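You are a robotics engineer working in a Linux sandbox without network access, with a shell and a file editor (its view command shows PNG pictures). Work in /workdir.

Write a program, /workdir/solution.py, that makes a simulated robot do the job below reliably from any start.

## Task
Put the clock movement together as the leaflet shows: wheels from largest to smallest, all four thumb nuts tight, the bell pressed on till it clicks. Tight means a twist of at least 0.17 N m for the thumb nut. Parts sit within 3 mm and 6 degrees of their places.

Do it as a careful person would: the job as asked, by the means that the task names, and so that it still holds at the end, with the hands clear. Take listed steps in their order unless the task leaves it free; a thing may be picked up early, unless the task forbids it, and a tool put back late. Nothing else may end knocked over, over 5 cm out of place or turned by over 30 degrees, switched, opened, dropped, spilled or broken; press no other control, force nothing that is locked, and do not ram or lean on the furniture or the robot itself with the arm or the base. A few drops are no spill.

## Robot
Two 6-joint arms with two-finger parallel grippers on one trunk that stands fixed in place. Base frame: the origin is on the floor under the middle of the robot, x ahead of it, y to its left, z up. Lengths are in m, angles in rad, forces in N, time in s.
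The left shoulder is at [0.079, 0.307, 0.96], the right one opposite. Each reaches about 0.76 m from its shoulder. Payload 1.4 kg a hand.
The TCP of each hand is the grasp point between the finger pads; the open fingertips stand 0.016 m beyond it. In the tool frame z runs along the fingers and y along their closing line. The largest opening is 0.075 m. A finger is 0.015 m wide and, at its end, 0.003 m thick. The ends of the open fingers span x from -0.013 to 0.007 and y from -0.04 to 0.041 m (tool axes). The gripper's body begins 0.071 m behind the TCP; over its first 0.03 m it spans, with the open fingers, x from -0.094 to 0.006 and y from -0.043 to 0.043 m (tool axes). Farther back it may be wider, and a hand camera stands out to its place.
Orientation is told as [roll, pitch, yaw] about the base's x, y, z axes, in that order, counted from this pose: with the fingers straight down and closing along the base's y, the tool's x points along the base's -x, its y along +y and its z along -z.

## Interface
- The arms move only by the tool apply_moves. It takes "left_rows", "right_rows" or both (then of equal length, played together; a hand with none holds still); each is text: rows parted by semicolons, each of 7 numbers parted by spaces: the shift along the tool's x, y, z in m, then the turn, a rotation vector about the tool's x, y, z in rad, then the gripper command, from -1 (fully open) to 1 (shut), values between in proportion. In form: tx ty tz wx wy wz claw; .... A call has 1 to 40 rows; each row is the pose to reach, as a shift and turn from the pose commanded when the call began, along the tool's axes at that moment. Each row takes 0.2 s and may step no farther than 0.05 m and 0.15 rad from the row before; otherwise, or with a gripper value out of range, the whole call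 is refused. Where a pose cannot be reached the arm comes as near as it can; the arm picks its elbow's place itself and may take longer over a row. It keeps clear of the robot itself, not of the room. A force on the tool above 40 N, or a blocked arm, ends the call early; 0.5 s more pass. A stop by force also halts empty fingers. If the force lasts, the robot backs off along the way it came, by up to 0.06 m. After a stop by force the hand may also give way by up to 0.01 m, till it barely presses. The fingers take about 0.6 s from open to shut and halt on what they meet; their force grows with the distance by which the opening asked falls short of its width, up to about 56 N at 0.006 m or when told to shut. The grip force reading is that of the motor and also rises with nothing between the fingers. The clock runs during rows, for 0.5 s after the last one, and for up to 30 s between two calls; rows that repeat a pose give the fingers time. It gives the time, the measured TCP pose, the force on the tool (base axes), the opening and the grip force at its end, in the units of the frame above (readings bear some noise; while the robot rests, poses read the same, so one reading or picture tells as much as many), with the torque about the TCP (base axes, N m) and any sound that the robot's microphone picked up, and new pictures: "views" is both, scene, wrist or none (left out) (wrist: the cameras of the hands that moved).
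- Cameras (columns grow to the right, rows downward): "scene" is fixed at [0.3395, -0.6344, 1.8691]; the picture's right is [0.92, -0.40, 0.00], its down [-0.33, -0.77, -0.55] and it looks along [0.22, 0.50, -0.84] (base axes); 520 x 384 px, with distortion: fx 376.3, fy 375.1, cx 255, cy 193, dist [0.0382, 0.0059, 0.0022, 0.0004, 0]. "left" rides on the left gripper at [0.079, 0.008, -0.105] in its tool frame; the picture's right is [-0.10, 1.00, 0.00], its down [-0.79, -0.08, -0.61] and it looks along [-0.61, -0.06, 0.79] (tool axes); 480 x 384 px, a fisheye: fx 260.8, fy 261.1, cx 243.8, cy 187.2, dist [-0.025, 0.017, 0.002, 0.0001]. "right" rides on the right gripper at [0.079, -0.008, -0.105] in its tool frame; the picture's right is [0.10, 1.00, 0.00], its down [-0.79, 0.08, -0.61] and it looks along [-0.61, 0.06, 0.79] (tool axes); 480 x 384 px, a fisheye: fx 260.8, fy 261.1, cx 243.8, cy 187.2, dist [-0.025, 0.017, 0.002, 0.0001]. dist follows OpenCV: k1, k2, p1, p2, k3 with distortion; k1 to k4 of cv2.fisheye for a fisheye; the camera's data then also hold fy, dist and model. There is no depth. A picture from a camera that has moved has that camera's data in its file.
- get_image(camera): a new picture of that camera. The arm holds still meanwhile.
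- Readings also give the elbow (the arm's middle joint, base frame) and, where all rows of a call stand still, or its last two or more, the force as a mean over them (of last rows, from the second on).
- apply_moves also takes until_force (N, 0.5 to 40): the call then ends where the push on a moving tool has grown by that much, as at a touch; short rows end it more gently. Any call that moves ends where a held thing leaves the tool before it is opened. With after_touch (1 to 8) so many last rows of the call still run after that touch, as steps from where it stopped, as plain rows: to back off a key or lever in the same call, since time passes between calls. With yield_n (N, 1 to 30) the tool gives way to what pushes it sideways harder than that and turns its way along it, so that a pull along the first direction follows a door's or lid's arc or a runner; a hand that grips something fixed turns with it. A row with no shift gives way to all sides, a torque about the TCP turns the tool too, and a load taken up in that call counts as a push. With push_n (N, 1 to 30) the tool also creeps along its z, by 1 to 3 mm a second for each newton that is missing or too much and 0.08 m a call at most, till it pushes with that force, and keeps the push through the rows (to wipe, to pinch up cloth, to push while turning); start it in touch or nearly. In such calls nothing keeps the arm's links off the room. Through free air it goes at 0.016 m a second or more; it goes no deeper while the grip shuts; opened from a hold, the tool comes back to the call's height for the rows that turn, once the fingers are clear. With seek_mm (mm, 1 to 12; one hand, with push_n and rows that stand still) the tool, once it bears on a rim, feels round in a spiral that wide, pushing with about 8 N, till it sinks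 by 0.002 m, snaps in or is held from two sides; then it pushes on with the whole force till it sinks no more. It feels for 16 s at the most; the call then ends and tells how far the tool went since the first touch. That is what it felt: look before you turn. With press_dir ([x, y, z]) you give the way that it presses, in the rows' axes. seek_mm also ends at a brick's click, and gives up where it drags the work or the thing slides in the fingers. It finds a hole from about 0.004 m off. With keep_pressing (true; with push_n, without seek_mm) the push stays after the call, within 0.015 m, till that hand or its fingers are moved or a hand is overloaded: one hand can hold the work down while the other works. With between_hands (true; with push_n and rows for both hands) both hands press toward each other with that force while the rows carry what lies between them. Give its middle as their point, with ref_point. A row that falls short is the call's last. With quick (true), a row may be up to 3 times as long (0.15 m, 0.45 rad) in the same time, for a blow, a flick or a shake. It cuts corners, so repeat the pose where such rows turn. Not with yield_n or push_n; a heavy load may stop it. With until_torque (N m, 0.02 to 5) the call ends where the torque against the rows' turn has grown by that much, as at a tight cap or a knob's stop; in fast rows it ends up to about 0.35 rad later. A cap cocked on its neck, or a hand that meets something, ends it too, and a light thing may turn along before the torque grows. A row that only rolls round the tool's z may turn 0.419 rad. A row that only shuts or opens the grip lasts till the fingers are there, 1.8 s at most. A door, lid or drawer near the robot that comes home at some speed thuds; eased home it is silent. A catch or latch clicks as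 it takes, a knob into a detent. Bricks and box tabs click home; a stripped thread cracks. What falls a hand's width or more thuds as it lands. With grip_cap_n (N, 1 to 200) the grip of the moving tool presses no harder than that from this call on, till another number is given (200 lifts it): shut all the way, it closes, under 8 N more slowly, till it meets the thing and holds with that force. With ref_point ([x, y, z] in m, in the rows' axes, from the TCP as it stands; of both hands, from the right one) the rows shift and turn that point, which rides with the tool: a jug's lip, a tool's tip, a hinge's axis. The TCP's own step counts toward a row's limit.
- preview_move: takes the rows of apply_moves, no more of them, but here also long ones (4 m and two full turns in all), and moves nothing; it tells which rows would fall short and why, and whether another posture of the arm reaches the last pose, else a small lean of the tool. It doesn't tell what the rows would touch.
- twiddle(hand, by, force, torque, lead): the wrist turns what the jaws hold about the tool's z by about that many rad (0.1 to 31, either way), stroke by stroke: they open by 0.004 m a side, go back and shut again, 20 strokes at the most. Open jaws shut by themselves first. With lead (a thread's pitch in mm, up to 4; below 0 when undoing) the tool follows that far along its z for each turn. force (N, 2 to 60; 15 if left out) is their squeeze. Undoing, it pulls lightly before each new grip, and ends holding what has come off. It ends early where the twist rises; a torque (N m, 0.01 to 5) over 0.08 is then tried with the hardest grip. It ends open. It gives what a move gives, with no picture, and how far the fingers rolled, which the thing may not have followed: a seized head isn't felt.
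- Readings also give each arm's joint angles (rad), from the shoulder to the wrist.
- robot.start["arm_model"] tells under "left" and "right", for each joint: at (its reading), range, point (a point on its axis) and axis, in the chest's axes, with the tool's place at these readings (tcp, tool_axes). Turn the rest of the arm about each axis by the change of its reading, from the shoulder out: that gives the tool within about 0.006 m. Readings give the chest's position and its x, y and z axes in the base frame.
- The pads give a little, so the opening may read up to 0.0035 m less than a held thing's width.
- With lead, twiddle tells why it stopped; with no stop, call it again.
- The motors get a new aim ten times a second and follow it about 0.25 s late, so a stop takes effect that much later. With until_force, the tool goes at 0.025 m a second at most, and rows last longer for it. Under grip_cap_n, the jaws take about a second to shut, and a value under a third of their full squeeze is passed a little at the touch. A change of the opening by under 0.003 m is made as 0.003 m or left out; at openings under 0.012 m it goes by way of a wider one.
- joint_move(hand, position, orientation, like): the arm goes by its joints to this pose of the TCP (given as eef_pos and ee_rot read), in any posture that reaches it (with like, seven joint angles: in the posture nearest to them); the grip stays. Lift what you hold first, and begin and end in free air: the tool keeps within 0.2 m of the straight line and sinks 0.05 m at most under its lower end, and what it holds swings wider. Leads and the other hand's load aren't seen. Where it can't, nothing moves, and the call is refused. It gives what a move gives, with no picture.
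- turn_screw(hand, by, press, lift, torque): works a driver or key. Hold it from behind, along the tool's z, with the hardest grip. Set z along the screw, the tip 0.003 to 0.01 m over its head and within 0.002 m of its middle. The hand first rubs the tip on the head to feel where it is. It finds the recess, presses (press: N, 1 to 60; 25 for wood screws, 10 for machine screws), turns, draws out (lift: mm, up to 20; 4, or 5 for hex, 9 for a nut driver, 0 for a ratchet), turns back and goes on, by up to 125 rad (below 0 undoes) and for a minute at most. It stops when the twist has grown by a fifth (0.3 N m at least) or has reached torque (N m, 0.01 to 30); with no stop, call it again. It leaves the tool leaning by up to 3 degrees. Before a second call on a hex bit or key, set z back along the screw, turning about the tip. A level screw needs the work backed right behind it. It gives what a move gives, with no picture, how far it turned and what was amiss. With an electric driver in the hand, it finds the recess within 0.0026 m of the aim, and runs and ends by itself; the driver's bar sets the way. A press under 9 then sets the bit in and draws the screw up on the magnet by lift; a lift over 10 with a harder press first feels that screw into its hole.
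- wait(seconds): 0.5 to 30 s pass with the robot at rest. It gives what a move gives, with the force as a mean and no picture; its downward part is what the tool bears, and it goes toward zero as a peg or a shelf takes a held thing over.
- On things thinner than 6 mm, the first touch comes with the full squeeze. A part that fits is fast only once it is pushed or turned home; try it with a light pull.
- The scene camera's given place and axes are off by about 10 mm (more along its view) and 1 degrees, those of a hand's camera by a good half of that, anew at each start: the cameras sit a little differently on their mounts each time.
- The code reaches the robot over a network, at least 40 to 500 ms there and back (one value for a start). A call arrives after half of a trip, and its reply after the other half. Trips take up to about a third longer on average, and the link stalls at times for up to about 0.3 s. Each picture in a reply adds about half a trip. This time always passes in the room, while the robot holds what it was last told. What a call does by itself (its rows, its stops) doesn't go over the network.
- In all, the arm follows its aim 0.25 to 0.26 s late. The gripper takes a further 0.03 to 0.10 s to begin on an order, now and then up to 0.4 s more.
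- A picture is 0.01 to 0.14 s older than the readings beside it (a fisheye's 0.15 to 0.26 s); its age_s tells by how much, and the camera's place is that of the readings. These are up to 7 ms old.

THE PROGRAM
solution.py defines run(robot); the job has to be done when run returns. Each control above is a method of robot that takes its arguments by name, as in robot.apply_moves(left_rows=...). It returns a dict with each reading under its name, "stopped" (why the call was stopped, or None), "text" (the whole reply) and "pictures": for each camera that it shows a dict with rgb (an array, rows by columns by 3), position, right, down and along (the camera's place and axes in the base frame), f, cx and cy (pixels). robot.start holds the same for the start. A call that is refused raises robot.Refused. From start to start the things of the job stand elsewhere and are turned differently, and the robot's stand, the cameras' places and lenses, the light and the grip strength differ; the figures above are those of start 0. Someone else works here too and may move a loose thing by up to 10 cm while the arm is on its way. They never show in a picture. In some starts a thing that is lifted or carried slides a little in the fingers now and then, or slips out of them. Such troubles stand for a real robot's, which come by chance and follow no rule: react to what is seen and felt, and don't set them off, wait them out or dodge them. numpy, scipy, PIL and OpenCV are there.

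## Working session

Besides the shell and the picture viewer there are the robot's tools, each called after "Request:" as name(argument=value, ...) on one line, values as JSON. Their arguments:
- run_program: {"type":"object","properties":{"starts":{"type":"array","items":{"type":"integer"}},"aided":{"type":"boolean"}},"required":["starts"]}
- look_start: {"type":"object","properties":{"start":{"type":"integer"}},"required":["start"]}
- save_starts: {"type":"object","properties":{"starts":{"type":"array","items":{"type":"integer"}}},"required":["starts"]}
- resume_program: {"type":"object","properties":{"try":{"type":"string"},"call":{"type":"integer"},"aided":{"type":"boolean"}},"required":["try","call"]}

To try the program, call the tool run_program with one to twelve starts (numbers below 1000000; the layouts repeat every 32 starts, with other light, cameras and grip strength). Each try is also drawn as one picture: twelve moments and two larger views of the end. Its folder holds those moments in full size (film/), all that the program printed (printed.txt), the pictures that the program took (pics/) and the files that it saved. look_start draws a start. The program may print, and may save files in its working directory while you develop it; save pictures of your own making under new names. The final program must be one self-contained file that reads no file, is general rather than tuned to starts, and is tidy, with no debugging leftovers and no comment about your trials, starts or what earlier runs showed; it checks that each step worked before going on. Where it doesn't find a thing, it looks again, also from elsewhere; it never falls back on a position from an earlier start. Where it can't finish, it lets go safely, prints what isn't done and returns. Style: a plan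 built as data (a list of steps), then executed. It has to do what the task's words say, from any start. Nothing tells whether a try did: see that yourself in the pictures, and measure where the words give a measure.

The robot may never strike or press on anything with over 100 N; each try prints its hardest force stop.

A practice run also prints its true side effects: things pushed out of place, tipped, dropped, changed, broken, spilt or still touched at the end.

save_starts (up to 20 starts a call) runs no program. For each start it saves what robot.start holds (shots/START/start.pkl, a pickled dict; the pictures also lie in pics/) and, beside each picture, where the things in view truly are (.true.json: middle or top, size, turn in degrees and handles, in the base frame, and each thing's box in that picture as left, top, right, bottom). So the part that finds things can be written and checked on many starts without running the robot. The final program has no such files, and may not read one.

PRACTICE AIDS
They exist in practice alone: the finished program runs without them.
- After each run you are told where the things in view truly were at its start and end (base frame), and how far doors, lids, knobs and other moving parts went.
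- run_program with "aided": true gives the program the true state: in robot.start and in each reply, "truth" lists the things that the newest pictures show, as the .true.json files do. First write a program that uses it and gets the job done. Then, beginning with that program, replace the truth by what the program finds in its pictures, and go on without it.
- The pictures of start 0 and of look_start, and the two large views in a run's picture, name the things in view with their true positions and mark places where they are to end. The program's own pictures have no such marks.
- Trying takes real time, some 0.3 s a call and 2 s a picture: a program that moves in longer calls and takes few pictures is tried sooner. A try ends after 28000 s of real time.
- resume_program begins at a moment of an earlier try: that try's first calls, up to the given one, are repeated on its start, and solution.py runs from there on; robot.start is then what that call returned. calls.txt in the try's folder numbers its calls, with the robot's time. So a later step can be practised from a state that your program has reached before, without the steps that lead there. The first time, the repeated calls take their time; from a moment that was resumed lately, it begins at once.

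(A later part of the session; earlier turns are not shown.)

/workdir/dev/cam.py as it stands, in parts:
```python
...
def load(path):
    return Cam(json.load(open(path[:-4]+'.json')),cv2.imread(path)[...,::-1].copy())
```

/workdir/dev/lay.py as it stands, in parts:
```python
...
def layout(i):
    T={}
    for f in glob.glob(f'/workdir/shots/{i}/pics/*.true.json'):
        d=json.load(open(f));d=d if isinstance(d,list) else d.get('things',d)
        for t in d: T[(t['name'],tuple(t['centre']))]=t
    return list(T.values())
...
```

View /workdir/tmp/m.png

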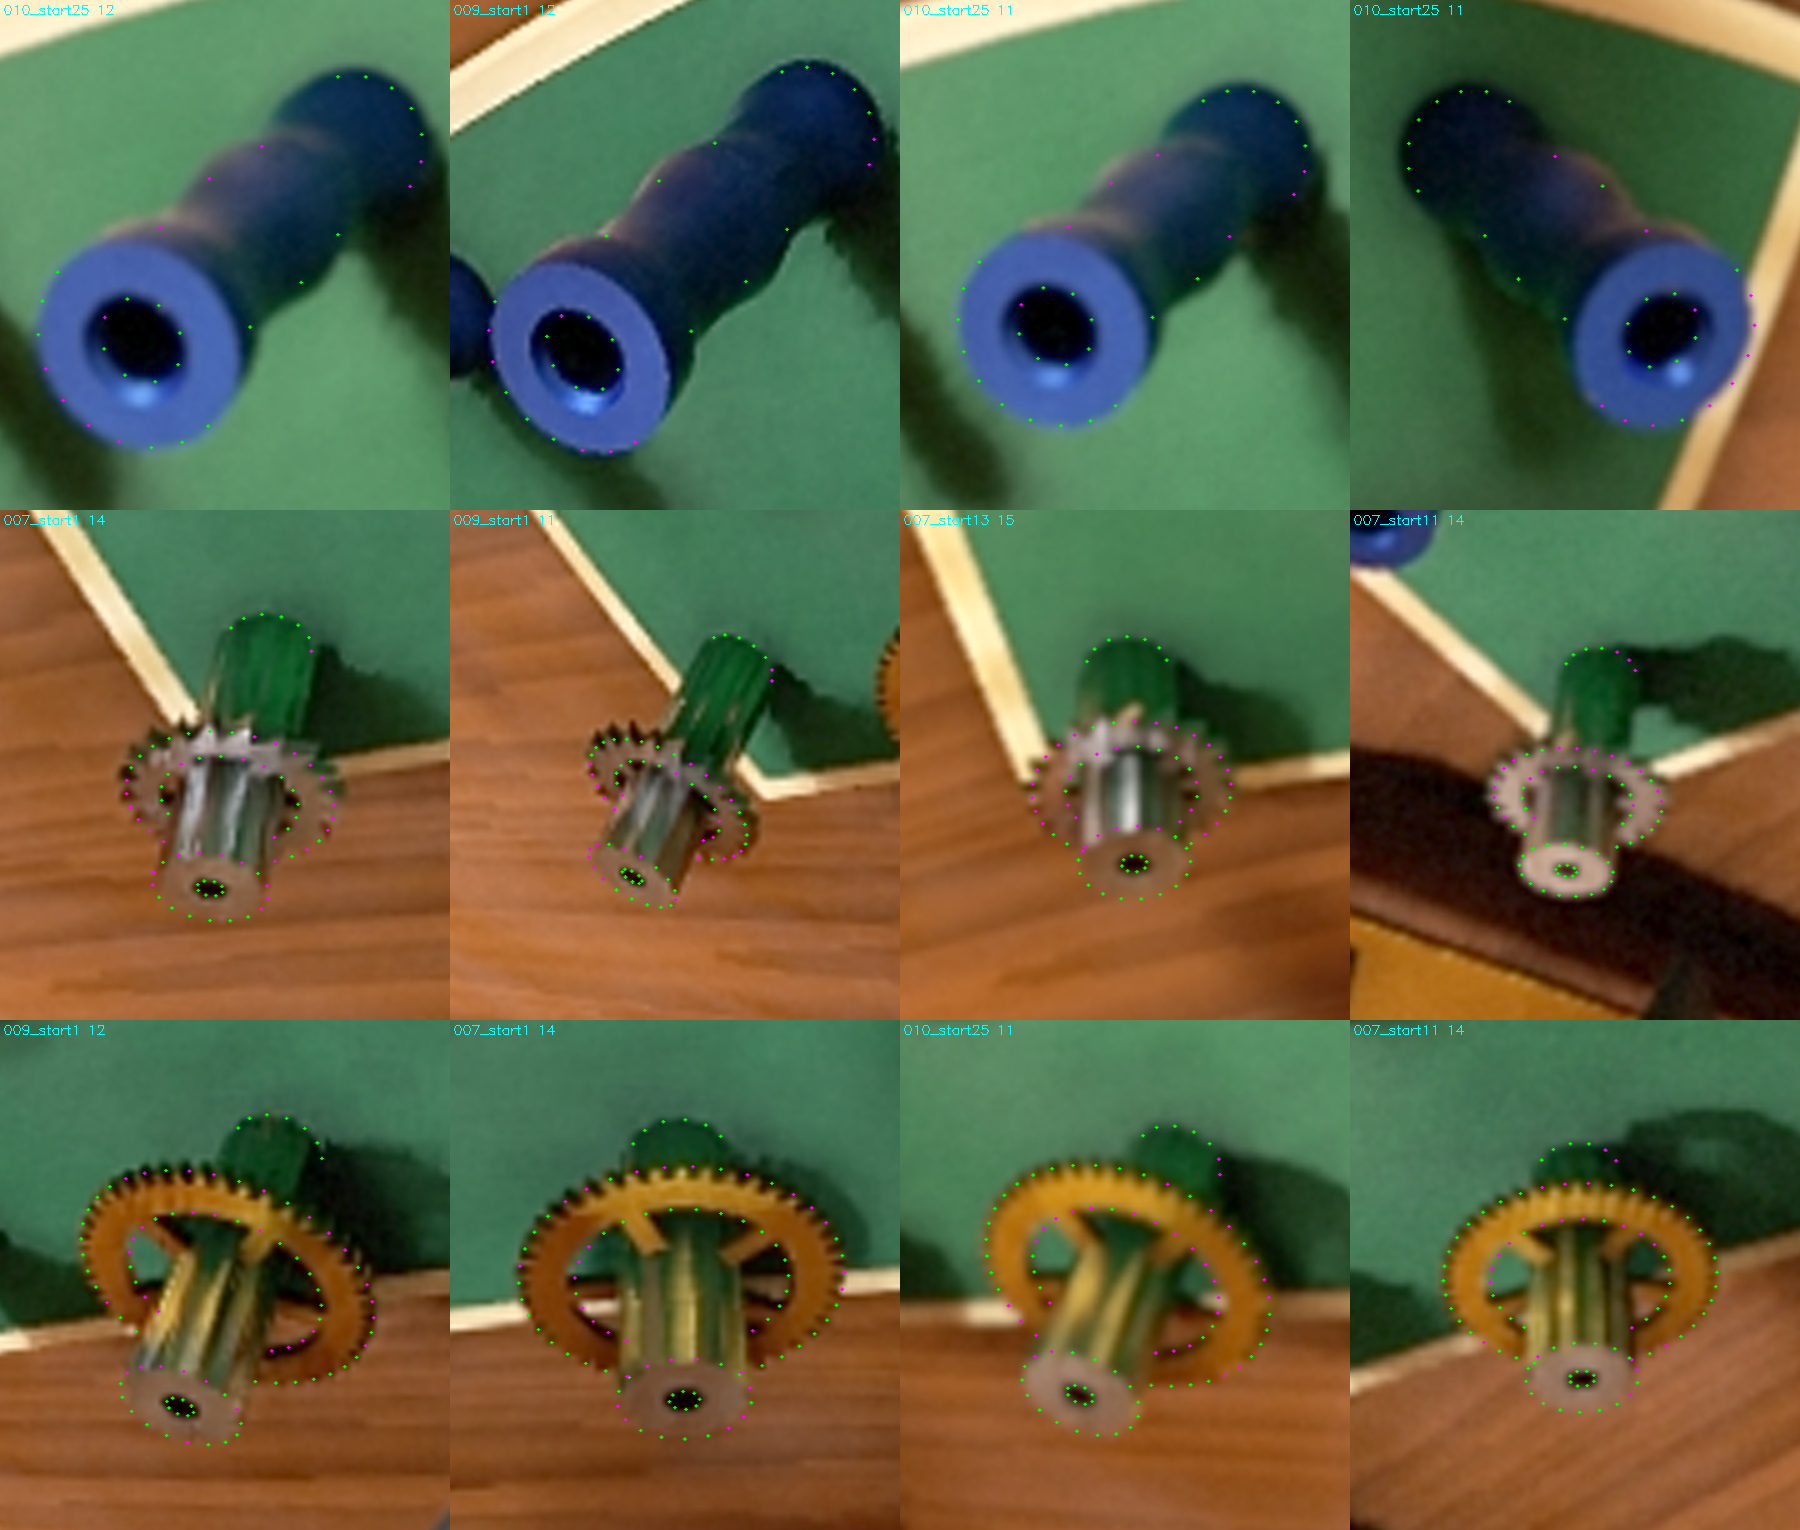

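```bash
cd /workdir/dev; sed -i "s/for t in d: T\[/for t in d:\n            if 'size' in t: T[/" lay.py; python3 lay.py && python3 - <<'E'
from lay import *
from collections import Counter
print(Counter(t['name'] for i in range(32) for t in layout(i)))
d=json.load(open('/workdir/shots/0/pics/000_scene.true.json'));print([t for t in d if 'size' not in t][:3])
E
```

```text
Counter({'blued pillar': 128, 'thumb nut': 128, 'clock back plate': 32, 'spring barrel': 32, 'large wheel': 32, 'middle wheel': 32, 'small wheel': 32, 'clock front plate': 32, 'copper bell': 32, 'plate rest': 21, 'green baize board': 10})
['time_s', 'things']
```

View /workdir/tmp/m.png

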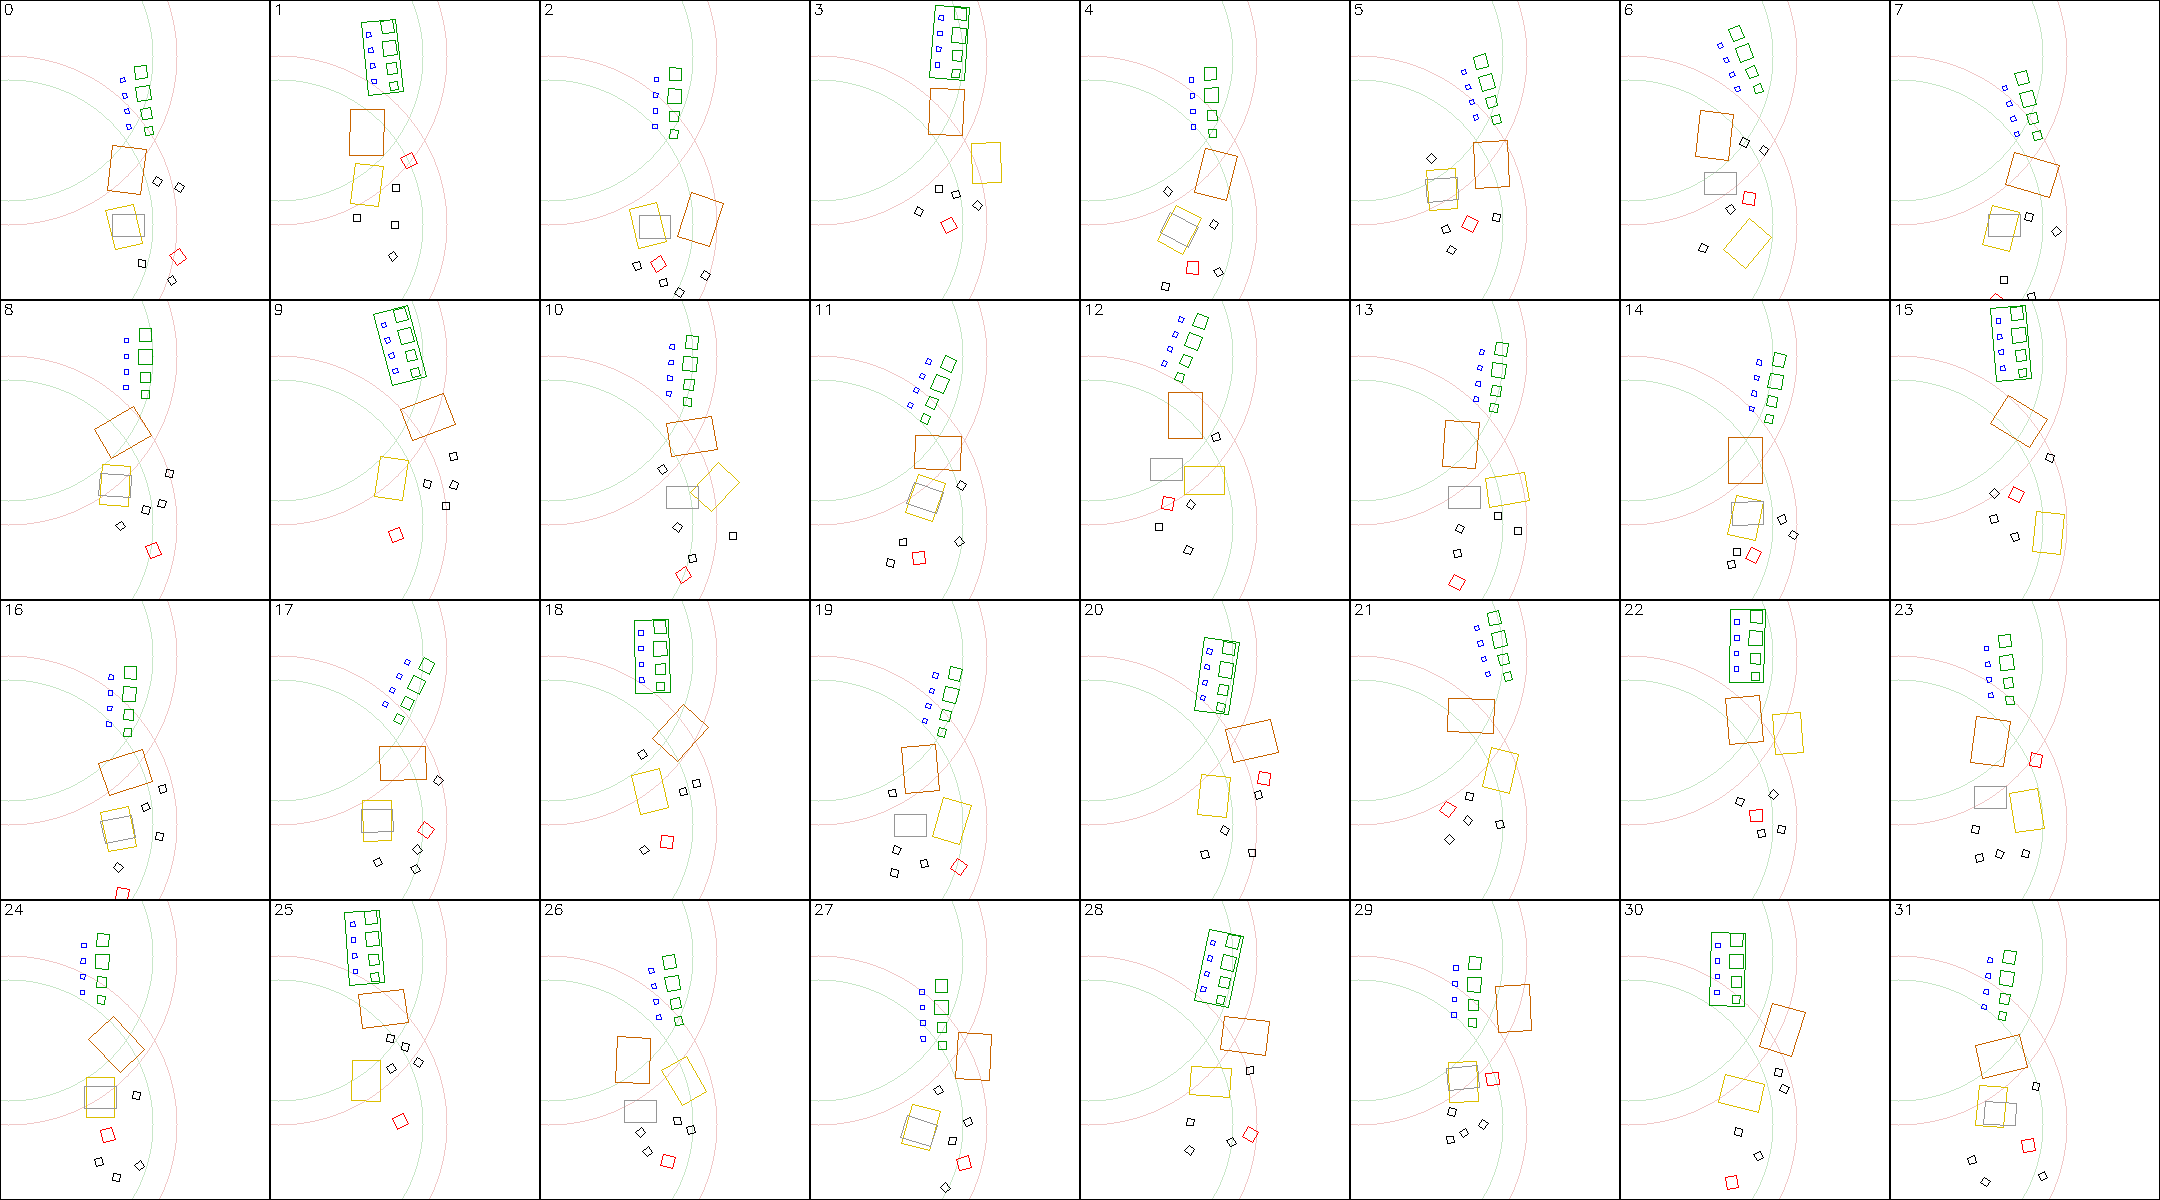

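```bash
cd /workdir; python3 - <<'E'
import re,numpy as np
np.set_printoptions(precision=1,suppress=True)
for r in ['006_start0','006_start1']:
  A={}
  for l in open(f'runs/{r}/printed.txt'):
    m=re.match(r'(\w+) [\d.]+ err \[(.*?)\].*lag \[(.*?)\]',l)
    if m: A.setdefault(m[1],[]).append([float(x) for x in (m[2]+' '+m[3]).split()])
  for k,v in A.items(): v=np.array(v);print(r,k,len(v),'mean',v.mean(0),'sd',v.std(0))
E
```

```text
006_start0 ret 9 mean [ -3.9   2.2   3.5  -5.8  11.3  -3.6 -10.8  -0.4  -8.7] sd [1.2 1.  1.4 3.  4.7 8.1 4.9 2.8 2.2]
006_start0 a 8 mean [-0.8 -0.1 -2.  -0.2 -2.9 -3.6  0.6 -0.5 -0.2] sd [0.4 0.6 1.2 0.8 2.8 1.2 2.7 1.1 2. ]
006_start0 b 8 mean [-0.8 -0.4 -0.7  0.8  1.2 -4.4  1.6  0.   0.8] sd [0.8 0.7 1.  1.  2.7 4.7 2.9 1.3 1.6]
006_start0 c 8 mean [-0.5  0.  -1.6  0.2 -1.1 -4.5  3.1  0.5 -0.2] sd [0.8 0.6 1.8 1.2 3.9 6.9 4.2 1.9 1.3]
006_start0 d 8 mean [-0.6 -0.1 -0.5  0.1 -0.8 -0.9 -1.4  0.   1. ] sd [0.5 0.7 2.  1.4 5.4 3.3 1.9 1.1 1.6]
006_start1 ret 9 mean [-4.5  1.8  3.  -6.7 12.6 -8.2 -9.9 -2.9 -8.6] sd [0.4 0.7 0.3 2.  2.8 4.6 3.3 1.7 1.3]
006_start1 a 8 mean [-0.4 -0.3 -1.8 -0.1 -2.9 -2.   0.2 -1.  -0.2] sd [0.4 0.4 1.7 0.8 3.6 1.7 1.8 1.7 1.1]
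006_start1 b 8 mean [-1.1 -0.  -1.7 -0.6 -1.4 -4.5  0.2 -0.1  1.2] sd [0.3 0.5 0.9 1.5 2.6 1.9 2.7 1.8 1.6]
006_start1 c 8 mean [-0.3 -0.2 -0.8  0.2 -0.6 -1.5  1.1 -0.1 -0.8] sd [0.6 0.3 1.  1.1 2.9 3.7 1.8 1.5 1.5]
006_start1 d 8 mean [-0.6 -0.1  0.1  0.   2.  -2.1 -0.2 -0.8 -0.1] sd [0.7 0.8 1.8 1.6 4.3 1.9 2.1 1.5 1.5]
```

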